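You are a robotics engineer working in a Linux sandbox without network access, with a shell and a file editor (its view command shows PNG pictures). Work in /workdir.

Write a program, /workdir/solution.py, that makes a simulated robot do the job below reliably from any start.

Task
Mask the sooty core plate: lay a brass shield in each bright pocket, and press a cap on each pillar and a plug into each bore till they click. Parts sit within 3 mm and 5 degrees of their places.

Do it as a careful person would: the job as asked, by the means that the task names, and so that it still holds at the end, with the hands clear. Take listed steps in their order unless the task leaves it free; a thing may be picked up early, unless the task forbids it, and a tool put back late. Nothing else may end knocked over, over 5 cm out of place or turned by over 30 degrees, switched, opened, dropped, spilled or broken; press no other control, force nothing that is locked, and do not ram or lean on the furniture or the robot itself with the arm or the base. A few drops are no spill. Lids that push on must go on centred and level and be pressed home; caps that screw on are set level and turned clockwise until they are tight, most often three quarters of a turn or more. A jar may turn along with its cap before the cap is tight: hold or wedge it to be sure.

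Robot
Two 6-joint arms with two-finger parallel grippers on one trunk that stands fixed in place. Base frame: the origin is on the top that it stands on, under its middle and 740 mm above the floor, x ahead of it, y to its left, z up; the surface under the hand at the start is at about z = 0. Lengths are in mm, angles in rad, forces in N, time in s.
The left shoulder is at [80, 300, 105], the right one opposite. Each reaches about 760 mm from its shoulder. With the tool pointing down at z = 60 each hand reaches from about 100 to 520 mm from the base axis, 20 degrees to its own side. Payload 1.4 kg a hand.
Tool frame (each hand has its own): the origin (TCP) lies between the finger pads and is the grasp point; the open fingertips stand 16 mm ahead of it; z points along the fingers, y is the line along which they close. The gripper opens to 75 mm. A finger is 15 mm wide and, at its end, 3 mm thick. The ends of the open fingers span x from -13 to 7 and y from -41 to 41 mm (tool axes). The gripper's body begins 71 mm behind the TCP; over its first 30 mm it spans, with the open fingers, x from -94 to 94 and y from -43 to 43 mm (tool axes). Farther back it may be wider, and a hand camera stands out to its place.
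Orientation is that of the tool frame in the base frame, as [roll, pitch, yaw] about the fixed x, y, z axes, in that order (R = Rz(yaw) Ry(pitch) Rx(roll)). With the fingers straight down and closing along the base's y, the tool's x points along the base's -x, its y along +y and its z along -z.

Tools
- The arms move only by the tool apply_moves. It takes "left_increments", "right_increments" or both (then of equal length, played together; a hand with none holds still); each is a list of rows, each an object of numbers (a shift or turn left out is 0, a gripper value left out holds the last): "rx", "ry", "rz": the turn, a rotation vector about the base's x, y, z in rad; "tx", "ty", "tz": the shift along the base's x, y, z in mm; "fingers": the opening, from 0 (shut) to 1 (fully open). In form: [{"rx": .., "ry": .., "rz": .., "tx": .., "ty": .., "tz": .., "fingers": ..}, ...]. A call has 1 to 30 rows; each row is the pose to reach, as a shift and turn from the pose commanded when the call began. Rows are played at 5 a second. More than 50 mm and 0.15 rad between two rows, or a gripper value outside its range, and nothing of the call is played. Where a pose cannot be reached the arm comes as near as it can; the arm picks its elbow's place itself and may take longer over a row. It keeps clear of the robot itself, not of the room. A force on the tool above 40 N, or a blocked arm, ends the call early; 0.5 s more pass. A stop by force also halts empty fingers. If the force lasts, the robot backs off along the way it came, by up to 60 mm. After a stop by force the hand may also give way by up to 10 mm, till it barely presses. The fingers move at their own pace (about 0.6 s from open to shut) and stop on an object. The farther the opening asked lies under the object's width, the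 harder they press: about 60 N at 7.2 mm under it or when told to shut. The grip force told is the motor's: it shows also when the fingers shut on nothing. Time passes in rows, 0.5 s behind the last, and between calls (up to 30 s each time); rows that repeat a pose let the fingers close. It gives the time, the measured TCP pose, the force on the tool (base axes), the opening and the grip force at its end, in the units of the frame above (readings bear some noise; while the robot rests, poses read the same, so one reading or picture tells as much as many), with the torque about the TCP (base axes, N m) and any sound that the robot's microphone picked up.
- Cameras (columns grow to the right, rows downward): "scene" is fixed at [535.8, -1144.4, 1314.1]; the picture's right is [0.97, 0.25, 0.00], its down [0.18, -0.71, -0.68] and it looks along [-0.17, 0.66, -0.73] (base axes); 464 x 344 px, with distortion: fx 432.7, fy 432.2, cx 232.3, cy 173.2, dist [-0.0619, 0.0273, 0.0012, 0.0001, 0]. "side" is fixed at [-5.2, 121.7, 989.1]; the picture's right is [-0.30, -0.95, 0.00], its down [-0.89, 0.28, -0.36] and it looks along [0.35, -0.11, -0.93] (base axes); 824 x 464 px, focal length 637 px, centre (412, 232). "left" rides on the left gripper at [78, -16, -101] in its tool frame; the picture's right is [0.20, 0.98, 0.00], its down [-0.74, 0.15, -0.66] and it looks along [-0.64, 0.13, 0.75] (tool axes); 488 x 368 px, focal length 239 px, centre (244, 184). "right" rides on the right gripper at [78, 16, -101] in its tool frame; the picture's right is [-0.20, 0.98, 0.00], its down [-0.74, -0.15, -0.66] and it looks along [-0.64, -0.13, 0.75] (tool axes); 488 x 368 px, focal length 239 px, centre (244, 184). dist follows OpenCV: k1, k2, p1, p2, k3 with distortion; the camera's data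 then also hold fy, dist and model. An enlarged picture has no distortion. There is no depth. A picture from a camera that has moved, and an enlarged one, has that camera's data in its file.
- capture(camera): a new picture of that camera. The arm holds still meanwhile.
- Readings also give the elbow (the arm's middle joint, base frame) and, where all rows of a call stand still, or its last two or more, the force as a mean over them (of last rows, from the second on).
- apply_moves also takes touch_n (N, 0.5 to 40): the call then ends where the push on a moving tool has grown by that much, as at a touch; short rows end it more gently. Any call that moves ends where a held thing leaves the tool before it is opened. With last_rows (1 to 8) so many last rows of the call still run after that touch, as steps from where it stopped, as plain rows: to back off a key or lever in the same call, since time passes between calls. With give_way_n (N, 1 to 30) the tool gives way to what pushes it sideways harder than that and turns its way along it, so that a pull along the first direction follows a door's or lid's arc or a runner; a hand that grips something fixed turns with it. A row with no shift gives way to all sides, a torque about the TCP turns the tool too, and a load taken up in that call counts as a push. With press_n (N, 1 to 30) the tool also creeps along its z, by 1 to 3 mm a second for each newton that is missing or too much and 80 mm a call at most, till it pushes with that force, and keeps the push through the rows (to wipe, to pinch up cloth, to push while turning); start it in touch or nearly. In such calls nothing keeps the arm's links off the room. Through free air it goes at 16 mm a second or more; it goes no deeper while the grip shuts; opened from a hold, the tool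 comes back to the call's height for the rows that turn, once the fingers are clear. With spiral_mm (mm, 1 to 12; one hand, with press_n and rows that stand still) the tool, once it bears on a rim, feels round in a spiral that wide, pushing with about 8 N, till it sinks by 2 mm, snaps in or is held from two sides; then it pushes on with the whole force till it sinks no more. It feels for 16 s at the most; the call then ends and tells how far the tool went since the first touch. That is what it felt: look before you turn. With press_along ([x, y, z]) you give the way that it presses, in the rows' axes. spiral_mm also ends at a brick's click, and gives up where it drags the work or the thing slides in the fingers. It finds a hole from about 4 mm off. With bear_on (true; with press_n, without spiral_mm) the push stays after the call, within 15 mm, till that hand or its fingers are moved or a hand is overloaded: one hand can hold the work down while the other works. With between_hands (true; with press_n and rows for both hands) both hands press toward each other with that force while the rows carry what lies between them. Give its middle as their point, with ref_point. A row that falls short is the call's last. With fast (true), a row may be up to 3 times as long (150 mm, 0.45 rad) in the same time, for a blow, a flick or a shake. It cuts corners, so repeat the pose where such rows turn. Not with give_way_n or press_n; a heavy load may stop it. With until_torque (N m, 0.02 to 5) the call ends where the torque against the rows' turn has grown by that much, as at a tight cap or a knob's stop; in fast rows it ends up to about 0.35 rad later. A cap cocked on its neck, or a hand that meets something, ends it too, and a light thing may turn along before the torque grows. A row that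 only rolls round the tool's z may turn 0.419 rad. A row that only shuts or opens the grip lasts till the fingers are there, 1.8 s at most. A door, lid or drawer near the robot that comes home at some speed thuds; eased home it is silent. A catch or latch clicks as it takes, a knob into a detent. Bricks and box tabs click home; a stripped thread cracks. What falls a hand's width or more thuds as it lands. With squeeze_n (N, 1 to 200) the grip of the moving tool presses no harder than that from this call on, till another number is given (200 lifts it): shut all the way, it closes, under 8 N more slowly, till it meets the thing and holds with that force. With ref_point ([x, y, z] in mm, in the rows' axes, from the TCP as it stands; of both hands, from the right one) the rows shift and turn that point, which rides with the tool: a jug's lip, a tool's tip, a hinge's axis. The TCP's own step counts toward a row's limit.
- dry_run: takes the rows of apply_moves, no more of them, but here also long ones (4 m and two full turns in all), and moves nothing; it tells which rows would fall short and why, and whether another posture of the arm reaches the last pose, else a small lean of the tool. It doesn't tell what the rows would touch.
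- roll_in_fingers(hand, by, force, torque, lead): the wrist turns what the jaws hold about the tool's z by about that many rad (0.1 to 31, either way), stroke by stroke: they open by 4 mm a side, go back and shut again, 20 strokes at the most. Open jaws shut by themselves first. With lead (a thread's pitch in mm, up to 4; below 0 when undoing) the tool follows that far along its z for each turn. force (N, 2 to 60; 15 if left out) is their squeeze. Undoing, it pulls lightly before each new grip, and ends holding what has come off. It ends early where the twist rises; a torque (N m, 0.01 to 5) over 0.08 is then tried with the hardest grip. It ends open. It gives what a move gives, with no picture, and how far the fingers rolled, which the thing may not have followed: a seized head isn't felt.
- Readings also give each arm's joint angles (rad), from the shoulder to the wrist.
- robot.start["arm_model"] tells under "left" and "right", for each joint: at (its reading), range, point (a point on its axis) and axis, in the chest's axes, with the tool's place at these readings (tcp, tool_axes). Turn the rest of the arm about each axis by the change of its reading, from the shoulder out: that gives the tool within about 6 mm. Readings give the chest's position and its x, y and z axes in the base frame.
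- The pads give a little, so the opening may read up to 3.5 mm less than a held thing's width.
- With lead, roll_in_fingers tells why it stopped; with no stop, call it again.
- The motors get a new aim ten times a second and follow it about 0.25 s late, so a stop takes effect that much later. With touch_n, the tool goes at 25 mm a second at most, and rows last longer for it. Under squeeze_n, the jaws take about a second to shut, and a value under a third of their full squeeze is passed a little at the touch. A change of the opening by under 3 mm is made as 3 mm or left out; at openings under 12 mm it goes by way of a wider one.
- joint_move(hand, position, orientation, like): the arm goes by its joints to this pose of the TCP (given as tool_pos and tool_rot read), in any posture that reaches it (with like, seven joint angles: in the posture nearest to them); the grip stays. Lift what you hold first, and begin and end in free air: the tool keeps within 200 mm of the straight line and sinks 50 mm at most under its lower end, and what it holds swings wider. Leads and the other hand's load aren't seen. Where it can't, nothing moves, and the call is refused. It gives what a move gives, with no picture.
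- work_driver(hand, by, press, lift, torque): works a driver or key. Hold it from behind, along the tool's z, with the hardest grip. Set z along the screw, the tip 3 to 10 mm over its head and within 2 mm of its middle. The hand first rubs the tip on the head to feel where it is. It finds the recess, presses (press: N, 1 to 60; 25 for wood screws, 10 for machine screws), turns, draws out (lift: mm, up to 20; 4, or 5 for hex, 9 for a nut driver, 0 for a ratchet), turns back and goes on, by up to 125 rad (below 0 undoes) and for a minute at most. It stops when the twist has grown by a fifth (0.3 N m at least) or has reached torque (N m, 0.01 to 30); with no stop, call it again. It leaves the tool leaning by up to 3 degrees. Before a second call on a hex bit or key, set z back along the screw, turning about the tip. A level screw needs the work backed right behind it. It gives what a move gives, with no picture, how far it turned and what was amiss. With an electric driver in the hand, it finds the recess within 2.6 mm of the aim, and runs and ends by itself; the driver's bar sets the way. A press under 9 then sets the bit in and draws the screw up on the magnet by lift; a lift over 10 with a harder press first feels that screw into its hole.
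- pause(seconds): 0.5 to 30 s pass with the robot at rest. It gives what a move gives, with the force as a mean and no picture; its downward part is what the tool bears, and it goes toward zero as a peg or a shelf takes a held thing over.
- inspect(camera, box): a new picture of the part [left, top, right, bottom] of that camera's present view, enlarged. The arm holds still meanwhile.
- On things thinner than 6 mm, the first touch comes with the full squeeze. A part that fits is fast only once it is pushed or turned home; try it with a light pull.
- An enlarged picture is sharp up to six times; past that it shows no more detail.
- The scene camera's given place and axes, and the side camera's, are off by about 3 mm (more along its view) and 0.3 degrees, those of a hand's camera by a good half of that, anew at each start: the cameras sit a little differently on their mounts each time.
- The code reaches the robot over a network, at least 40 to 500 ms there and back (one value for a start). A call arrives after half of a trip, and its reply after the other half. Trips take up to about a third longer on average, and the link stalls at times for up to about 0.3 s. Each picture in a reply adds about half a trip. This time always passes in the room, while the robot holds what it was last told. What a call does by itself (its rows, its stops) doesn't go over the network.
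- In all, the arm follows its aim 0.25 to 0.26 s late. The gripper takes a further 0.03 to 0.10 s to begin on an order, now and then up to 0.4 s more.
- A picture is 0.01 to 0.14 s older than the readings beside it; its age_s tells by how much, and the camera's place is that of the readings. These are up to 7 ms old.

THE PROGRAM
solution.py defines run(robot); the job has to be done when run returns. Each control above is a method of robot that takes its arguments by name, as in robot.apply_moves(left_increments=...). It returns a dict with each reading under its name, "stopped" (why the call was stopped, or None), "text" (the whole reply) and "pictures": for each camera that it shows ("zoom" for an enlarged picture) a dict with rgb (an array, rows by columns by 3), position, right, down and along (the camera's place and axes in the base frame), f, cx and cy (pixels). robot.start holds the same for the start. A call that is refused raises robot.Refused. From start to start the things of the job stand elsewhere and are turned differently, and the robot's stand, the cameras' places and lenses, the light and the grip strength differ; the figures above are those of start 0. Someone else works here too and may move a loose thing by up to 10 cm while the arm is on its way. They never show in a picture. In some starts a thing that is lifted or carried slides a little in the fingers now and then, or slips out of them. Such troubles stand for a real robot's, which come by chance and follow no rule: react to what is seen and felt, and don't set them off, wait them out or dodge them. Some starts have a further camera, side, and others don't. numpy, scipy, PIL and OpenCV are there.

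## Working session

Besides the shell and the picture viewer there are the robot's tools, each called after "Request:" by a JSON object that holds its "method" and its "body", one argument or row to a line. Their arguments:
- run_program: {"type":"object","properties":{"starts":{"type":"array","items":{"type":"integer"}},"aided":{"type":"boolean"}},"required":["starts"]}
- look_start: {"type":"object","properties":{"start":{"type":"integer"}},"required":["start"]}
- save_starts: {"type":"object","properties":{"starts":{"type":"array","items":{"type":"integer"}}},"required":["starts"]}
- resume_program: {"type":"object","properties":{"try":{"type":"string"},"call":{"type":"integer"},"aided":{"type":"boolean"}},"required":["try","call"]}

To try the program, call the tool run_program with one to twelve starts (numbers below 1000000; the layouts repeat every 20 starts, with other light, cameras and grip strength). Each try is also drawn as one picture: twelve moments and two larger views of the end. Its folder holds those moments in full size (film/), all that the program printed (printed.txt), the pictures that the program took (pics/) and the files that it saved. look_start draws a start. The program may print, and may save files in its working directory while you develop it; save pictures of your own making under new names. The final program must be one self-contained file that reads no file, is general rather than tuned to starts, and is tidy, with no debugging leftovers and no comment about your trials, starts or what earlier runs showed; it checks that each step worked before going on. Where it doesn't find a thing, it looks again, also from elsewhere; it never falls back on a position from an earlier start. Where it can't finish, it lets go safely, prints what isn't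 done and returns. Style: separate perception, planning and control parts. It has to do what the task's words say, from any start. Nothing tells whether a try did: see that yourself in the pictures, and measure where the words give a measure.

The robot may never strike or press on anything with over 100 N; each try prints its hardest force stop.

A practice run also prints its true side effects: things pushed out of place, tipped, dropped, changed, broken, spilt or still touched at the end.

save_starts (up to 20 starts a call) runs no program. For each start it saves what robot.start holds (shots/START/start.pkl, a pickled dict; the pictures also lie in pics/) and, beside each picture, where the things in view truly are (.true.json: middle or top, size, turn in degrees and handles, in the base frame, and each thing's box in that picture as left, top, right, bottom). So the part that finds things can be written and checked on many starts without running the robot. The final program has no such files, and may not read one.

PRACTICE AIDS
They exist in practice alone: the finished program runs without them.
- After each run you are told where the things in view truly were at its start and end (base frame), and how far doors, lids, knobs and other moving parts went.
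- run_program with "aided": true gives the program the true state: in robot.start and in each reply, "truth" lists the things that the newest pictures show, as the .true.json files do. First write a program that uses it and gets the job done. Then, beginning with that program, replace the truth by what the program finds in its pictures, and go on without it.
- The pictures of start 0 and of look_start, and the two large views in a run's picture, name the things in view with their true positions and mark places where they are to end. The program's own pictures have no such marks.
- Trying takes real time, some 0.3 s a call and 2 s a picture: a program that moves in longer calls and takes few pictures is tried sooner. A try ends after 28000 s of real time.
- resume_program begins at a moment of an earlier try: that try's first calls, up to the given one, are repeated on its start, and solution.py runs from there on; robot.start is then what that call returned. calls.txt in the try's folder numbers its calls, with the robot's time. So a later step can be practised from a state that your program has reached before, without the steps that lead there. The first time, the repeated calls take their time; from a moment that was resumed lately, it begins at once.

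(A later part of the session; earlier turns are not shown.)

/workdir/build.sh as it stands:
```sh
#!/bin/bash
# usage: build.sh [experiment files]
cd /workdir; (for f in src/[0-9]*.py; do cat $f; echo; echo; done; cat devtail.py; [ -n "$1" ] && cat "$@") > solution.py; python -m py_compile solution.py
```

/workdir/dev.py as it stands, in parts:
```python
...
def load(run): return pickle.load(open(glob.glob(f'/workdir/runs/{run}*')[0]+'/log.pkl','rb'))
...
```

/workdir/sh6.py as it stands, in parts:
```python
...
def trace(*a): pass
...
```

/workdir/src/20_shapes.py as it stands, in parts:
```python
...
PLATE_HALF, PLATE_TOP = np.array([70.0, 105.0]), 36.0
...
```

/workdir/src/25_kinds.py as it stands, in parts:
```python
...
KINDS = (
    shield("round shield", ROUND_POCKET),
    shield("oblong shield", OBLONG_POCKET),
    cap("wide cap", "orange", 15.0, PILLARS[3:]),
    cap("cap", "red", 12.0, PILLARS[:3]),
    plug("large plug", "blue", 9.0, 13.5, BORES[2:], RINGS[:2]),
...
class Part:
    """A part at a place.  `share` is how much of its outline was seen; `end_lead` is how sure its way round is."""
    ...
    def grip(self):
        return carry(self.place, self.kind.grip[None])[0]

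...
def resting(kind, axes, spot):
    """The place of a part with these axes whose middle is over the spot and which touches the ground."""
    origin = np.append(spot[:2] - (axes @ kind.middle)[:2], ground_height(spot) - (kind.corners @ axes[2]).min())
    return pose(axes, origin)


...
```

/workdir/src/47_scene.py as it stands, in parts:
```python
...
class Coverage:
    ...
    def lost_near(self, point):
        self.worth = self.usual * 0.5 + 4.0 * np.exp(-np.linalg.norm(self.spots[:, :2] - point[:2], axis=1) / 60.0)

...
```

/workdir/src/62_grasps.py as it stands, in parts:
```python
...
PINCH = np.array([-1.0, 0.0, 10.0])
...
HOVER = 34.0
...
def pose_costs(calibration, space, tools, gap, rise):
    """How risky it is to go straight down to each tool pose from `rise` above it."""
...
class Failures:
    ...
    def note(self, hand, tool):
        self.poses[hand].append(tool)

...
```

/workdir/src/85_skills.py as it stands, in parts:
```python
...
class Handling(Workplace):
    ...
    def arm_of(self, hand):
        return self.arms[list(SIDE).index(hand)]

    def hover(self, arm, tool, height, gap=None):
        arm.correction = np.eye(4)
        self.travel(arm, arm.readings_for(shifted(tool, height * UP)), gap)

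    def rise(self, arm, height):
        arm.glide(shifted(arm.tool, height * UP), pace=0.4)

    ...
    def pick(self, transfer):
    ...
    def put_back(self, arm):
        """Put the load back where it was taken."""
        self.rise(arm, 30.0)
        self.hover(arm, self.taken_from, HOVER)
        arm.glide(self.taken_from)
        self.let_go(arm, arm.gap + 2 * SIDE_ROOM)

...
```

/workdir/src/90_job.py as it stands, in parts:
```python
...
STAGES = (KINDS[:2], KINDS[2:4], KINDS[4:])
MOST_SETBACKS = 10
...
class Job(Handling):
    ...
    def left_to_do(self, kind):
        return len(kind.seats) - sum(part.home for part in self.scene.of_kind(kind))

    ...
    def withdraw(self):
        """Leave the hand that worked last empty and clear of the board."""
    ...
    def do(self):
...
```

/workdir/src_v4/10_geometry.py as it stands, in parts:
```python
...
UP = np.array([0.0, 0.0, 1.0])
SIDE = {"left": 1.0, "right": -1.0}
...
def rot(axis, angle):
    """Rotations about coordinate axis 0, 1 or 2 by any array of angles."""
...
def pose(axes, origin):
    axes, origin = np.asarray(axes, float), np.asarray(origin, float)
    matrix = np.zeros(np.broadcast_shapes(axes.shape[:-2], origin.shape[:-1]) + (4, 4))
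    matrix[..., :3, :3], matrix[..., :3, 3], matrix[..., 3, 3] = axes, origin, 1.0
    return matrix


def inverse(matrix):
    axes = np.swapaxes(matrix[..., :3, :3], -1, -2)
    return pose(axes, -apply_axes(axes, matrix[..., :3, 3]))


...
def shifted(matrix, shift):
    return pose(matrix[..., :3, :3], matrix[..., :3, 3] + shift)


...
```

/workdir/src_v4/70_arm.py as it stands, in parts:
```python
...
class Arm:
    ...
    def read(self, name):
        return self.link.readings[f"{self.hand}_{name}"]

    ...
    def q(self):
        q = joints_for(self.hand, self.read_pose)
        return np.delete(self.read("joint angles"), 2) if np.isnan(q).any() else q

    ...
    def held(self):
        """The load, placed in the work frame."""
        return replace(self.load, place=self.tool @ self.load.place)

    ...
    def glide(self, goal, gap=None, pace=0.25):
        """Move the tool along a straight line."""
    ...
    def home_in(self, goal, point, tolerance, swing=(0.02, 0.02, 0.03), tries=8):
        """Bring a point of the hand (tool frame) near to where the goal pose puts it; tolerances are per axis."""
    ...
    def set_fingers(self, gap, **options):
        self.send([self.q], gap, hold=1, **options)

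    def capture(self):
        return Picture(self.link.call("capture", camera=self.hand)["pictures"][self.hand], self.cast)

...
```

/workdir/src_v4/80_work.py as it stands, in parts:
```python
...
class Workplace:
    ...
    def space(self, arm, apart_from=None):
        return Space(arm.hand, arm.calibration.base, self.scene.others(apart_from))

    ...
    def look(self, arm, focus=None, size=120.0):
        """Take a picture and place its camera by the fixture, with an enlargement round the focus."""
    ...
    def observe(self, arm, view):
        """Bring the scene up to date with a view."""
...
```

```bash
cd /workdir && cat > ex_res.py <<'EOF'


class ResJob(Job):
    def advance(self, kind):
        if kind in KINDS[4:]: self.withdraw(); raise SystemExit
        super().advance(kind)

def experiment(robot):
    pics = {}
    for hand in SIDE:
        r = robot.capture(camera=hand); pics.update(r['pictures'])
    r = dict(r); r['pictures'] = pics; robot.start = r
    job = ResJob(robot)
    for k in KINDS[:4]:
        for s in k.seats:
            if not (k.name == 'cap' and s[0] > 0 and s[1] > 0):
                job.scene.secured.add(tuple(s)); job.scene.note(Part(k, pose(np.eye(3), s), 1.0, home=True))
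    try: job.do()
    except SystemExit: pass
EOF
./build.sh ex_res.py
```

```text
(no output)
```

Request:
{"method": "resume_program", "body": {
  "try": "026_start219",
  "call": 258
}}

```text
start 219: the program ran to its end; ended at 442 s after 2 calls; force stops 0; side effects: none; picture: runs/027_start219/film.png
truly, at the start (base frame, mm): oblong shield middle [254.0, 37.0, 25.0], turned -5.0 degrees; round shield middle [417.0, 208.0, 25.0], turned 38.0 degrees; pillar cap middle [481.0, 241.0, 24.0], turned 76.0 degrees; pillar cap middle [379.0, -160.0, 24.0], turned -7.0 degrees; pillar cap middle [264.0, -33.0, 24.0], turned 127.0 degrees; wide pillar cap middle [490.0, 106.0, 29.0], turned 26.0 degrees; large bore plug middle [259.0, -222.0, 27.0], turned -97.0 degrees; large bore plug middle [397.0, 287.0, 27.0], turned 41.0 degrees; small bore plug middle [470.0, -113.0, 22.0], turned -19.0 degrees; small bore plug middle [354.0, -236.0, 22.0], turned 60.0 degrees; blue t-shirt middle [343.0, -521.0, 46.0], its own corners (two of the hem, then the upper outer ends) [[386.0, -423.0, 2.0], [367.0, -455.0, 2.0], [303.0, -424.0, 31.0], [317.0, -425.0, 4.0]], the middle of its top edge [322.0, -580.0, 79.0], 12% lying open; sooty core plate middle [372.0, -20.0, 39.0], turned -90.0 degrees; blue kit board middle [372.0, -20.0, 11.0], turned -90.0 degrees
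truly, at the end (base frame, mm): oblong shield middle [372.0, 8.0, 42.0], turned 90.0 degrees; round shield middle [372.0, -48.0, 42.0], turned -138.0 degrees; pillar cap middle [324.0, 60.0, 54.0], turned 75.0 degrees; pillar cap middle [374.0, -146.0, 24.0], turned 47.0 degrees; pillar cap middle [324.0, -100.0, 54.0], turned 137.0 degrees; wide pillar cap middle [420.0, -100.0, 54.0], turned 1.0 degrees; large bore plug middle [259.0, -222.0, 27.0], turned -97.0 degrees; large bore plug middle [397.0, 287.0, 27.0], turned 41.0 degrees; small bore plug middle [471.0, -111.0, 22.0], turned 70.0 degrees; small bore plug middle [352.0, -234.0, 22.0], turned 150.0 degrees; blue t-shirt middle [343.0, -521.0, 46.0], its own corners (two of the hem, then the upper outer ends) [[386.0, -423.0, 2.0], [367.0, -455.0, 2.0], [303.0, -424.0, 31.0], [317.0, -425.0, 4.0]], the middle of its top edge [322.0, -580.0, 79.0], 12% lying open; sooty core plate middle [372.0, -20.0, 39.0], turned -90.0 degrees; blue kit board middle [372.0, -20.0, 11.0], turned -90.0 degrees; folded blue t-shirt middle [381.0, -799.0, 29.0], turned -89.0 degrees; folded blue t-shirt middle [398.0, -794.0, 9.0], turned -91.0 degrees
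~^^^^^^^^^^^^^^^^^
  File "solution.py", line 1823, in __init__
    self.calibration = Calibration(hand, inverse(self.read_pose) @ camera, np.eye(4))
                                                 ^^^^^^^^^^^^^^
  File "solution.py", line 1832, in read_pose
    return pose(Rotation.from_euler("xyz", self.read("tool_rot")).as_matrix(), self.read("tool_pos"))
                                           ~~~~~~~~~^^^^^^^^^^^^
  File "solution.py", line 1828, in read
    return self.link.readings[f"{self.hand}_{name}"]
           ~~~~~~~~~~~~~~~~~~^^^^^^^^^^^^^^^^^^^^^^^
KeyError: 'left_tool_rot'

cpu 1
```

```bash
cd /workdir && python - <<'EOF'
s=open('ex_res.py').read()
s=s.replace("    r = dict(r); r['pictures'] = pics; robot.start = r","    r = dict(robot.pause(seconds=0.5)); r['pictures'] = pics; robot.start = r")
open('ex_res.py','w').write(s)
EOF
./build.sh ex_res.py
```

```text
(no output)
```

Request:
{"method": "resume_program", "body": {
  "try": "026_start219",
  "call": 258
}}

```text
start 219: the program ran to its end; ended at 658 s after 118 calls; force stops 0; side effects: none; picture: runs/028_start219/film.png
truly, at the start (base frame, mm): oblong shield middle [254.0, 37.0, 25.0], turned -5.0 degrees; round shield middle [417.0, 208.0, 25.0], turned 38.0 degrees; pillar cap middle [481.0, 241.0, 24.0], turned 76.0 degrees; pillar cap middle [379.0, -160.0, 24.0], turned -7.0 degrees; pillar cap middle [264.0, -33.0, 24.0], turned 127.0 degrees; wide pillar cap middle [490.0, 106.0, 29.0], turned 26.0 degrees; large bore plug middle [259.0, -222.0, 27.0], turned -97.0 degrees; large bore plug middle [397.0, 287.0, 27.0], turned 41.0 degrees; small bore plug middle [470.0, -113.0, 22.0], turned -19.0 degrees; small bore plug middle [354.0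, -236.0, 22.0], turned 60.0 degrees; blue t-shirt middle [343.0, -521.0, 46.0], its own corners (two of the hem, then the upper outer ends) [[386.0, -423.0, 2.0], [367.0, -455.0, 2.0], [303.0, -424.0, 31.0], [317.0, -425.0, 4.0]], the middle of its top edge [322.0, -580.0, 79.0], 12% lying open; sooty core plate middle [372.0, -20.0, 39.0], turned -90.0 degrees; blue kit board middle [372.0, -20.0, 11.0], turned -90.0 degrees
truly, at the end (base frame, mm): oblong shield middle [372.0, 8.0, 42.0], turned 90.0 degrees; round shield middle [372.0, -48.0, 42.0], turned -138.0 degrees; pillar cap middle [324.0, 60.0, 54.0], turned 75.0 degrees; pillar cap middle [420.0, 60.0, 54.0], turned 175.0 degrees; pillar cap middle [324.0, -100.0, 54.0], turned 137.0 degrees; wide pillar cap middle [420.0, -100.0, 54.0], turned 1.0 degrees; large bore plug middle [259.0, -222.0, 27.0], turned -97.0 degrees; large bore plug middle [397.0, 287.0, 27.0], turned 41.0 degrees; small bore plug middle [471.0, -111.0, 22.0], turned 70.0 degrees; small bore plug middle [352.0, -234.0, 22.0], turned 150.0 degrees; blue t-shirt middle [343.0, -521.0, 46.0], its own corners (two of the hem, then the upper outer ends) [[386.0, -423.0, 2.0], [367.0, -455.0, 2.0], [303.0, -424.0, 31.0], [317.0, -425.0, 4.0]], the middle of its top edge [322.0, -580.0, 79.0], 12% lying open; folded blue t-shirt middle [381.0, -799.0, 29.0], turned -89.0 degrees; folded blue t-shirt middle [398.0, -794.0, 9.0], turned -91.0 degrees
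Setback: apply_moves stopped in row 5 (right hand): the held thing left the tool; the commanded pose is now the measured one
cpu 22
```

```bash
cd /workdir && cut -c1-220 runs/028_start219/trace.txt | grep -v " look \| travel "
```

```text
[7 p4 t450] fixture left 0.65 823.59 109.64
[8 p5 t450] identify large plug [ 26.63 307.34  25.86] 1.35 True
[8 p5 t450]   fit 0.84 0.94
[9 p6 t450] identify large plug [-112.12 -204.66   25.75] 0.99 True
[9 p6 t450]   fit 0.78 0.85
[10 p7 t450] identify small plug [ -18.38 -217.76   21.08] 89.39 True
[10 p7 t450]   fit 0.71 0.91
[14 p10 t459] identify cap [   2.31 -128.83   22.77] 90.18 False
[14 p10 t459]   fit 0.98 0.97
[18 p13 t466] identify small plug [ 99.76 -91.98  20.73] 91.57 True
[18 p13 t466]   fit 0.68 0.94
[26 p17 t487] fixture right 0.72 876.46 91.18
[38 p25 t511] again cap [0.17 0.61 0.19] 89.76
[38 p25 t511]   fit 0.83 0.93
[38 p25 t511]   settled [  14.52 -137.68   24.  ] 90.00 0.83
[38 p25 t511] TRANSFER cap right 2.53 from [   2.21 -126.51   24.  ] 90.00 lean -0.00 -0.00 to None [  -0.   -302.62   36.5 ]  tight 24.00
[41 p27 t521] again cap [-0.7  -0.18 -0.04] 89.98
[41 p27 t521]   fit 0.85 0.83
[41 p27 t521]   settled [  13.77 -137.9    24.  ] 90.00 0.85
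[43 p27 t526] at grasp [ 0.46  0.35 -1.14  0.   -0.01  0.  ]
[44 p27 t527] shut 22.30 26.70
[47 p29 t529] load [-0.05 -0.43 -0.34] [-0.74  0.8  -0.66] gap 22.30
[47 p29 t529]   fit 0.90 0.97
[50 p31 t534] load [ 0.06  0.05 -0.06] [ 0.08 -0.04 -0.15] gap 22.30
[50 p31 t534]   fit 0.89 0.97
[52 p31 t540] down [-0.05  0.43 -0.22  0.   -0.    0.  ]
[57 p33 t544] again cap [-0.49  0.64  0.19] 90.19
[57 p33 t544]   fit 0.88 0.91
[57 p33 t544]   settled [  -0.55 -306.91   24.  ] 90.00 0.88
[57 p33 t544] TRANSFER cap right 4.44 from [  -0.52 -290.28   24.  ] 90.00 lean 40.00 -50.00 to [48.  80.  37.1] [49.82 73.22 82.29]   24.00
[60 p35 t551] again cap [0.05 0.37 0.67] 89.29
[60 p35 t551]   fit 0.76 0.96
[60 p35 t551]   settled [  -0.69 -307.86   24.  ] 90.00 0.76
[63 p35 t557] at grasp [ 0.72  0.69 -0.67  0.   -0.    0.  ]
[64 p35 t559] shut 22.80 26.30
[65 p35 t561]   reply stopped in row 5 (right hand): the held thing left the tool; the commanded pose is now the measured one stopped in row 5 (right hand): the held thing left the tool; the commanded pose is now the mea
[65 p35 t561] TROUBLE apply_moves stopped in row 5 (right hand): the held thing left the tool; the commanded pose is now the measured one
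[70 p37 t565] identify cap [  -1.75 -285.28   24.38] 89.75 True
[70 p37 t565]   fit 0.82 0.95
[70 p37 t565] TRANSFER cap right 5.01 from [  -1.82 -285.82   23.99] 90.00 lean -25.00 65.00 to [48.  80.  37.1] [38.84 82.46 78.42]   24.00
[73 p39 t575] again cap [ 0.47  0.48 -0.24] 89.81
[73 p39 t575]   fit 0.93 0.96
[73 p39 t575]   settled [  -1.4  -301.99   24.  ] 90.00 0.93
[77 p39 t583] at grasp [-0.2  -0.32 -0.18 -0.    0.   -0.  ]
[78 p39 t584] shut 23.30 27.40
[81 p41 t586] load [ 0.34 -0.28 -0.26] [ 0.22 -0.03  0.21] gap 23.20
[81 p41 t586]   fit 0.97 0.96
[86 p44 t598] load [ 0.03 -0.04  0.15] [ 0.43 -0.76  0.2 ] gap 23.20
[86 p44 t598]   fit 0.96 0.97
[86 p44 t598] over seat [ 0.68 -1.65 37.27] 0.52
[91 p47 t603] load [ 0.01 -0.    0.  ] [ 0.31 -0.1   0.16] gap 23.20
[91 p47 t603]   fit 0.97 0.95
[91 p47 t603] over seat [-0.22  0.16 31.23] 0.19
[92 p47 t606] entered [-0.02  0.29 26.61] 0.17 [-0.1  0.   0.9]
[93 p47 t608] sunk [ 0.1  -0.27 11.82] 0.15 [0.8 1.8 1.9]
[98 p49 t613] again cap [-0.07  0.93 -9.69] 0.20
[98 p49 t613]   fit 0.92 0.97
[98 p49 t613]   settled [48.28 80.38 38.94] 0.20 0.92
[98 p49 t613] PRESS cap left 0.90 0.00 -5.00
[105 p52 t630] again cap [-0.03 -0.11 -0.31] 0.01
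[105 p52 t630]   fit 0.80 0.98
[105 p52 t630]   settled [48.28 80.22 38.63] 0.01 0.80
[110 p52 t640] press 9.00 [-0.44 -1.04 33.89] [ 0.9 -0.4  8.9]
[111 p52 t643]   reply None heard: snap
[111 p52 t643] press 15.00 [-1.7  -0.71 31.76] [ 0.7  0.1 15.4]
[116 p55 t646] again cap [-0.08 -0.06 -1.13] 0.15
[116 p55 t646]   fit 0.85 0.98
[116 p55 t646]   settled [48.17 80.13 37.5 ] 0.15 0.85
[116 p55 t646] pressed [0.17 0.13 0.4 ]
```

```bash
cd /workdir && sed -n 1,40p src/40_fixture.py && cat > ex_tight.py <<'EOF'


class TightJob(Job):
    done = None
    def transfer(self, t):
        self.done = self.done or set()
        kind = t.part.kind
        if kind in self.done or not kind.clicks: return super().transfer(t)
        self.done.add(kind)
        arm = self.arm_of(t.hand); self.pick(t)
        rng = np.random.default_rng(int(1e4 * abs(arm.q[0])))
        best = (np.inf,); space = self.space(arm); r = kind.grip_radius + 0.5
        for _ in range(1500):
            side = rng.integers(4); axis = side % 2; sense = 1 - 2 * (side // 2)
            lying = rng.random() < 0.85
            along = rng.random() < 0.7
            heading = (np.pi / 2 if (axis == 0) == along else 0.0) + np.pi * rng.integers(2)
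            axes = rot(2, heading) @ rot(1, np.pi / 2 * lying) @ rot(2, rng.uniform(0, 2 * np.pi))
            spot = np.zeros(3); spot[1 - axis] = rng.uniform(-0.8, 0.8) * PLATE_HALF[1 - axis]
            spot[axis] = sense * (PLATE_HALF[axis] + (r if along or not lying else kind.height / 2) + rng.uniform(1.0, 3.0))
            place = resting(kind, axes, spot)
            for lift in (2.0, 12.0, 24.0, 30.0):
                tool = shifted(place, lift * UP) @ inverse(arm.load.place)
                c = pose_costs(arm.calibration, space, tool[None], t.grip.width + 6, HOVER)[0] + lift / 20 + 1.5 * (not lying) + 0.5 * (not along) + rng.random()
                if c < best[0]: best = (c, tool, lift, spot, lying, along)
        trace('DROP', kind.name, best[2:])
        if len(best) == 1: return self.put_back(arm)
        self.hover(arm, best[1], HOVER); self.look(arm); arm.glide(best[1]); arm.home_in(best[1], PINCH, 1.0)
        self.coverage.lost_near(arm.held.middle); arm.load = None; arm.set_fingers(t.grip.width + 6); self.rise(arm, 40.0)
        self.observe(arm, self.look(arm))
    def next_kind(self):
        for kinds in STAGES[1:]:
            kinds = [kind for kind in kinds if self.left_to_do(kind) and self.setbacks[kind] < MOST_SETBACKS]
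            if kinds:
                return min(kinds, key=lambda kind: self.setbacks[kind] // 3)
        return None


def experiment(robot):
    job = TightJob(robot); job.do()
    print([(k.name, job.left_to_do(k)) for k in KINDS[2:] if job.left_to_do(k)])
EOF
./build.sh ex_tight.py
```

```text
# ----------------------------------------------------------------------------
# Perception: where a hand's camera is, from the board and the plate
# ----------------------------------------------------------------------------

BRIGHTER = np.full(3, 1 / 3)
WARMER = np.array([0.7, 0.0, -0.7])


def rim_edges(corners, eye, spacing, group, depth, focal):
    """The rim of a hollow, with the width (pixels) of the wall seen under each point."""
    edges = loop_edges(corners, spacing, BRIGHTER, group)
    sight = edges.points - eye
    outward = np.cross(edges.tangents, UP)
    return edges, focal * depth * np.sum(outward * sight, 1) / np.sum(sight**2, 1)


def fixture_edges(eye, focal, filled, with_board=True):
    """The edges of the plate (and board) that show from the eye; filled places are left out."""
    pieces = [outline_edges(PLATE, eye, 4.0, BRIGHTER, 0)]
    top, wall = rim_edges(rectangle(PLATE_HALF, PLATE_TOP), eye, 4.0, 4, PLATE_TOP - BOARD_TOP, focal)
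    top.rise[:] = -0.6 * BRIGHTER - WARMER
    pieces.append(top[wall < -4.0])
    for edges in pieces:
        edges.group += np.round(np.arctan2(edges.tangents[:, 1], edges.tangents[:, 0]) * 2 / np.pi).astype(int) % 4
    for i, (x, y, radius) in enumerate(BORES):
        if (x, y) not in filled:
            pieces.append(loop_edges(circle(radius, PLATE_TOP, (x, y)), 2.0, BRIGHTER, 8 + i))
    for i, (x, y, size) in enumerate((ROUND_POCKET, OBLONG_POCKET)):
        if (x, y) not in filled:
            corners = (rectangle if i else circle)(size, PLATE_TOP, (x, y))
            rim, wall = rim_edges(corners, eye, 3.0, 12 + i, PLATE_TOP - POCKET_FLOOR, focal)
            sunk = (PLATE_TOP - POCKET_FLOOR) * UP + 0.55 * np.cross(rim.tangents, UP)
            floor = Edges(rim.points - (wall > 0)[:, None] * sunk, rim.tangents, -rim.rise, rim.group)
            pieces += [rim[wall > 4.0], floor[(wall < 0.0) | (wall > 3.0)]]
    edges = Edges.joined(pieces)
    if with_board:
        pieces = [outline_edges(BOARD, eye, 7.0, WARMER, 14)]
        heading = np.arctan2(pieces[0].tangents[:, 1], pieces[0].tangents[:, 0])
        pieces[0].group += np.round(heading * 2 / np.pi).astype(int) % 4
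        for i, (x, y, inner, outer) in enumerate(RINGS):
```

Request:
{"method": "run_program", "body": {
  "starts": [0,3,7,9,12,16],
  "aided": true
}}

```text
start 0: the program ran to its end; ended at 711 s after 538 calls; force stops 0; side effects: none; picture: runs/029_start0/film.png
truly, at the start (base frame, mm): oblong shield middle [420.0, -321.0, 25.0], turned 122.0 degrees; round shield middle [277.0, 240.0, 25.0], turned -65.0 degrees; pillar cap middle [433.0, 209.0, 24.0], turned -169.0 degrees; pillar cap middle [496.0, 55.0, 24.0], turned -74.0 degrees; pillar cap middle [397.0, 282.0, 24.0], turned 2.0 degrees; wide pillar cap middle [352.0, 123.0, 29.0], turned -102.0 degrees; large bore plug middle [281.0, -165.0, 27.0], turned -93.0 degrees; large bore plug middle [286.0, 137.0, 27.0], turned -38.0 degrees; small bore plug middle [332.0, -162.0, 22.0], turned 89.0 degrees; small bore plug middle [361.0, -303.0, 22.0], turned 136.0 degrees; blue t-shirt middle [343.0, -521.0, 46.0], its own corners (two of the hem, then the upper outer ends) [[386.0, -423.0, 2.0], [367.0, -455.0, 2.0], [303.0, -424.0, 31.0], [317.0, -425.0, 4.0]], the middle of its top edge [322.0, -580.0, 79.0], 12% lying open; sooty core plate middle [372.0, -20.0, 39.0], turned -90.0 degrees; blue kit board middle [372.0, -20.0, 11.0], turned -90.0 degrees
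truly, at the end (base frame, mm): oblong shield middle [420.0, -321.0, 25.0], turned 122.0 degrees; round shield middle [277.0, 240.0, 25.0], turned -65.0 degrees; pillar cap middle [420.0, 60.0, 54.0], turned 69.0 degrees; pillar cap middle [324.0, -100.0, 54.0], turned -65.0 degrees; pillar cap middle [324.0, 60.0, 54.0], turned 48.0 degrees; wide pillar cap middle [420.0, -100.0, 54.0], turned -93.0 degrees; large bore plug middle [372.0, -100.0, 37.0], turned -56.0 degrees; large bore plug middle [372.0, 60.0, 37.0], turned -36.0 degrees; small bore plug middle [322.0, -20.0, 37.0], turned 152.0 degrees; small bore plug middle [422.0, -20.0, 37.0], turned -154.0 degrees; blue t-shirt middle [343.0, -521.0, 46.0], its own corners (two of the hem, then the upper outer ends) [[386.0, -423.0, 2.0], [367.0, -455.0, 2.0], [303.0, -424.0, 31.0], [317.0, -425.0, 4.0]], the middle of its top edge [322.0, -580.0, 79.0], 12% lying open; folded blue t-shirt middle [381.0, -799.0, 29.0], turned -89.0 degrees; folded blue t-shirt middle [398.0, -794.0, 9.0], turned -91.0 degrees
[]
cpu 73

start 3: the program ran to its end; ended at 797 s after 599 calls; force stops 0; side effects: none; picture: runs/029_start3/film.png
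truly, at the start (base frame, mm): oblong shield middle [380.0, -263.0, 25.0], turned 73.0 degrees; round shield middle [380.0, 208.0, 25.0], turned -90.0 degrees; pillar cap middle [465.0, 231.0, 24.0], turned -136.0 degrees; pillar cap middle [424.0, -160.0, 24.0], turned -33.0 degrees; pillar cap middle [361.0, 261.0, 24.0], turned -36.0 degrees; wide pillar cap middle [532.0, -12.0, 15.0], turned 92.0 degrees; large bore plug middle [285.0, -235.0, 27.0], turned 2.0 degrees; large bore plug middle [308.0, 193.0, 27.0], turned 98.0 degrees; small bore plug middle [481.0, 41.0, 22.0], turned 86.0 degrees; small bore plug middle [309.0, -314.0, 22.0], turned 169.0 degrees; blue t-shirt middle [343.0, -521.0, 46.0], its own corners (two of the hem, then the upper outer ends) [[386.0, -423.0, 2.0], [367.0, -455.0, 2.0], [303.0, -424.0, 31.0], [317.0, -425.0, 4.0]], the middle of its top edge [322.0, -580.0, 79.0], 12% lying open; sooty core plate middle [372.0, -20.0, 39.0], turned -90.0 degrees; blue kit board middle [372.0, -20.0, 11.0], turned -90.0 degrees
truly, at the end (base frame, mm): oblong shield middle [380.0, -263.0, 25.0], turned 73.0 degrees; round shield middle [380.0, 208.0, 25.0], turned -90.0 degrees; pillar cap middle [420.0, 60.0, 54.0], turned 100.0 degrees; pillar cap middle [324.0, -100.0, 54.0], turned -85.0 degrees; pillar cap middle [324.0, 60.0, 54.0], turned -170.0 degrees; wide pillar cap middle [420.0, -100.0, 54.0], turned -79.0 degrees; large bore plug middle [372.0, -100.0, 37.0], turned -121.0 degrees; large bore plug middle [372.0, 60.0, 37.0], turned 160.0 degrees; small bore plug middle [322.0, -20.0, 37.0], turned -171.0 degrees; small bore plug middle [422.0, -20.0, 37.0], turned -139.0 degrees; blue t-shirt middle [343.0, -521.0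, 46.0], its own corners (two of the hem, then the upper outer ends) [[386.0, -423.0, 2.0], [367.0, -455.0, 2.0], [303.0, -424.0, 31.0], [317.0, -425.0, 4.0]], the middle of its top edge [322.0, -580.0, 79.0], 12% lying open; folded blue t-shirt middle [381.0, -799.0, 29.0], turned -89.0 degrees; folded blue t-shirt middle [398.0, -794.0, 9.0], turned -91.0 degrees
Setback: apply_moves stopped in row 5 (right hand): the held thing left the tool; the commanded pose is now the measured one
[]
cpu 85

start 7: the program ran to its end; ended at 906 s after 590 calls; force stops 0; side effects: none; picture: runs/029_start7/film.png
truly, at the start (base frame, mm): oblong shield middle [266.0, -104.0, 25.0], turned -172.0 degrees; round shield middle [275.0, 364.0, 25.0], turned -24.0 degrees; pillar cap middle [470.0, 358.0, 24.0], turned 10.0 degrees; pillar cap middle [489.0, -18.0, 24.0], turned -116.0 degrees; pillar cap middle [274.0, 204.0, 24.0], turned -168.0 degrees; wide pillar cap middle [410.0, 255.0, 29.0], turned -34.0 degrees; large bore plug middle [485.0, -166.0, 27.0], turned -91.0 degrees; large bore plug middle [374.0, 369.0, 27.0], turned 24.0 degrees; small bore plug middle [325.0, -109.0, 22.0], turned -54.0 degrees; small bore plug middle [325.0, -159.0, 22.0], turned -156.0 degrees; blue t-shirt middle [343.0, -421.0, 46.0], its own corners (two of the hem, then the upper outer ends) [[386.0, -323.0, 2.0], [367.0, -355.0, 2.0], [303.0, -324.0, 31.0], [317.0, -325.0, 4.0]], the middle of its top edge [322.0, -480.0, 79.0], 12% lying open; sooty core plate middle [372.0, 80.0, 39.0], turned -90.0 degrees; blue kit board middle [372.0, 80.0, 11.0], turned -90.0 degrees; folded blue t-shirt middle [398.0, -694.0, 9.0], turned -91.0 degrees; folded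 blue t-shirt middle [381.0, -699.0, 29.0], turned -89.0 degrees
truly, at the end (base frame, mm): oblong shield middle [266.0, -104.0, 25.0], turned -172.0 degrees; round shield middle [275.0, 364.0, 25.0], turned -24.0 degrees; pillar cap middle [324.0, 160.0, 54.0], turned 99.0 degrees; pillar cap middle [324.0, 0.0, 54.0], turned -78.0 degrees; pillar cap middle [420.0, 160.0, 54.0], turned 79.0 degrees; wide pillar cap middle [420.0, 0.0, 54.0], turned 6.0 degrees; large bore plug middle [372.0, 0.0, 37.0], turned -84.0 degrees; large bore plug middle [372.0, 160.0, 37.0], turned 112.0 degrees; small bore plug middle [422.0, 80.0, 37.0], turned -98.0 degrees; small bore plug middle [322.0, 80.0, 37.0], turned -176.0 degrees; blue t-shirt middle [343.0, -421.0, 46.0], its own corners (two of the hem, then the upper outer ends) [[386.0, -323.0, 2.0], [367.0, -355.0, 2.0], [303.0, -324.0, 31.0], [317.0, -325.0, 4.0]], the middle of its top edge [322.0, -480.0, 79.0], 12% lying open; folded blue t-shirt middle [381.0, -699.0, 29.0], turned -89.0 degrees; folded blue t-shirt middle [398.0, -694.0, 9.0], turned -91.0 degrees; sooty core plate middle [372.0, 80.0, 39.0], turned -90.0 degrees; blue kit board middle [372.0, 80.0, 11.0], turned -90.0 degrees
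[]
cpu 81

start 9: the program ran to its end; ended at 851 s after 513 calls; force stops 0; side effects: none; picture: runs/029_start9/film.png
truly, at the start (base frame, mm): oblong shield middle [355.0, -232.0, 25.0], turned -43.0 degrees; round shield middle [409.0, 241.0, 25.0], turned -113.0 degrees; pillar cap middle [273.0, 66.0, 24.0], turned -3.0 degrees; pillar cap middle [429.0, -138.0, 24.0], turned -29.0 degrees; pillar cap middle [345.0, 288.0, 24.0], turned 40.0 degrees; wide pillar cap middle [490.0, 171.0, 29.0], turned -41.0 degrees; large bore plug middle [418.0, -193.0, 27.0], turned -70.0 degrees; large bore plug middle [274.0, 130.0, 27.0], turned -102.0 degrees; small bore plug middle [331.0, -176.0, 22.0], turned -15.0 degrees; small bore plug middle [283.0, -209.0, 22.0], turned 74.0 degrees; blue t-shirt middle [343.0, -471.0, 46.0], its own corners (two of the hem, then the upper outer ends) [[386.0, -373.0, 2.0], [367.0, -405.0, 2.0], [303.0, -374.0, 31.0], [317.0, -375.0, 4.0]], the middle of its top edge [322.0, -530.0, 79.0], 12% lying open; sooty core plate middle [372.0, 30.0, 39.0], turned -90.0 degrees; blue kit board middle [372.0, 30.0, 11.0], turned -90.0 degrees
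truly, at the end (base frame, mm): oblong shield middle [355.0, -232.0, 25.0], turned -43.0 degrees; round shield middle [344.0, 191.0, 25.0], turned -112.0 degrees; pillar cap middle [324.0, 110.0, 54.0], turned 103.0 degrees; pillar cap middle [324.0, -50.0, 54.0], turned -112.0 degrees; pillar cap middle [420.0, 110.0, 54.0], turned 37.0 degrees; wide pillar cap middle [420.0, -50.0, 54.0], turned 52.0 degrees; large bore plug middle [372.0, -50.0, 37.0], turned -54.0 degrees; large bore plug middle [372.0, 110.0, 37.0], turned 50.0 degrees; small bore plug middle [422.0, 30.0, 37.0], turned -175.0 degrees; small bore plug middle [322.0, 30.0, 37.0], turned 115.0 degrees; blue t-shirt middle [343.0, -471.0, 46.0], its own corners (two of the hem, then the upper outer ends) [[386.0, -373.0, 2.0], [367.0, -405.0, 2.0], [303.0, -374.0, 31.0], [317.0, -375.0, 4.0]], the middle of its top edge [322.0, -530.0, 79.0], 12% lying open; folded blue t-shirt middle [381.0, -749.0, 29.0], turned -89.0 degrees; folded blue t-shirt middle [398.0, -744.0, 9.0], turned -91.0 degrees
[]
cpu 73

start 12: the program ran to its end; ended at 742 s after 532 calls; force stops 0; side effects: none; picture: runs/029_start12/film.png
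truly, at the start (base frame, mm): oblong shield middle [213.0, -103.0, 25.0], turned -4.0 degrees; round shield middle [432.0, 192.0, 25.0], turned -166.0 degrees; pillar cap middle [331.0, 220.0, 24.0], turned 1.0 degrees; pillar cap middle [439.0, -207.0, 24.0], turned 91.0 degrees; pillar cap middle [290.0, 153.0, 24.0], turned -7.0 degrees; wide pillar cap middle [406.0, 82.0, 29.0], turned 8.0 degrees; large bore plug middle [409.0, -313.0, 27.0], turned -165.0 degrees; large bore plug middle [216.0, 110.0, 27.0], turned -30.0 degrees; small bore plug middle [284.0, -247.0, 22.0], turned -7.0 degrees; small bore plug middle [239.0, -249.0, 22.0], turned -91.0 degrees; sooty core plate middle [322.0, -70.0, 39.0], turned -90.0 degrees; blue kit board middle [322.0, -70.0, 11.0], turned -90.0 degrees; blue t-shirt middle [293.0, -571.0, 46.0], its own corners (two of the hem, then the upper outer ends) [[336.0, -473.0, 2.0], [317.0, -505.0, 2.0], [253.0, -474.0, 31.0], [267.0, -475.0, 4.0]], the middle of its top edge [272.0, -630.0, 79.0], 12% lying open
truly, at the end (base frame, mm): oblong shield middle [213.0, -103.0, 25.0], turned -4.0 degrees; round shield middle [432.0, 192.0, 25.0], turned -166.0 degrees; pillar cap middle [370.0, 10.0, 54.0], turned 88.0 degrees; pillar cap middle [274.0, -150.0, 54.0], turned -74.0 degrees; pillar cap middle [274.0, 10.0, 54.0], turned 70.0 degrees; wide pillar cap middle [370.0, -150.0, 54.0], turned 138.0 degrees; large bore plug middle [322.0, 10.0, 37.0], turned 35.0 degrees; large bore plug middle [322.0, -150.0, 37.0], turned 153.0 degrees; small bore plug middle [272.0, -70.0, 37.0], turned -103.0 degrees; small bore plug middle [372.0, -70.0, 37.0], turned 116.0 degrees; blue t-shirt middle [293.0, -571.0, 46.0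], its own corners (two of the hem, then the upper outer ends) [[336.0, -473.0, 2.0], [317.0, -505.0, 2.0], [253.0, -474.0, 31.0], [267.0, -475.0, 4.0]], the middle of its top edge [272.0, -630.0, 79.0], 12% lying open; folded blue t-shirt middle [331.0, -849.0, 29.0], turned -89.0 degrees; folded blue t-shirt middle [348.0, -844.0, 9.0], turned -91.0 degrees; sooty core plate middle [322.0, -70.0, 39.0], turned -90.0 degrees; blue kit board middle [322.0, -70.0, 11.0], turned -90.0 degrees
Setback: the small plug is not where it was
[]
cpu 75

start 16: the program ran to its end; ended at 653 s after 502 calls; force stops 0; side effects: none; picture: runs/029_start16/film.png
truly, at the start (base frame, mm): oblong shield middle [305.0, -126.0, 25.0], turned 101.0 degrees; round shield middle [381.0, 366.0, 25.0], turned 113.0 degrees; pillar cap middle [259.0, 268.0, 24.0], turned -2.0 degrees; pillar cap middle [485.0, 160.0, 24.0], turned -32.0 degrees; pillar cap middle [312.0, 265.0, 29.0], turned -90.0 degrees; wide pillar cap middle [491.0, 63.0, 29.0], turned 30.0 degrees; large bore plug middle [416.0, -209.0, 27.0], turned -135.0 degrees; large bore plug middle [261.0, 203.0, 27.0], turned 52.0 degrees; small bore plug middle [359.0, 222.0, 22.0], turned 151.0 degrees; small bore plug middle [276.0, -63.0, 22.0], turned 39.0 degrees; blue t-shirt middle [343.0, -421.0, 46.0], its own corners (two of the hem, then the upper outer ends) [[386.0, -323.0, 2.0], [367.0, -355.0, 2.0], [303.0, -324.0, 31.0], [317.0, -325.0, 4.0]], the middle of its top edge [322.0, -480.0, 79.0], 12% lying open; sooty core plate middle [372.0, 80.0, 39.0], turned -90.0 degrees; blue kit board middle [372.0, 80.0, 11.0], turned -90.0 degrees; folded blue t-shirt middle [398.0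, -694.0, 9.0], turned -91.0 degrees; folded blue t-shirt middle [381.0, -699.0, 29.0], turned -89.0 degrees
truly, at the end (base frame, mm): oblong shield middle [305.0, -126.0, 25.0], turned 101.0 degrees; round shield middle [381.0, 366.0, 25.0], turned 113.0 degrees; pillar cap middle [324.0, 0.0, 54.0], turned -164.0 degrees; pillar cap middle [324.0, 160.0, 54.0], turned -163.0 degrees; pillar cap middle [420.0, 160.0, 54.0], turned -147.0 degrees; wide pillar cap middle [420.0, 0.0, 54.0], turned 38.0 degrees; large bore plug middle [372.0, 0.0, 37.0], turned -141.0 degrees; large bore plug middle [372.0, 160.0, 37.0], turned 3.0 degrees; small bore plug middle [322.0, 80.0, 37.0], turned 64.0 degrees; small bore plug middle [422.0, 80.0, 37.0], turned -11.0 degrees; blue t-shirt middle [343.0, -421.0, 46.0], its own corners (two of the hem, then the upper outer ends) [[386.0, -323.0, 2.0], [367.0, -355.0, 2.0], [303.0, -324.0, 31.0], [317.0, -325.0, 4.0]], the middle of its top edge [322.0, -480.0, 79.0], 12% lying open; folded blue t-shirt middle [381.0, -699.0, 29.0], turned -89.0 degrees; folded blue t-shirt middle [398.0, -694.0, 9.0], turned -91.0 degrees; sooty core plate middle [372.0, 80.0, 39.0], turned -90.0 degrees; blue kit board middle [372.0, 80.0, 11.0], turned -90.0 degrees
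[]
cpu 71
```

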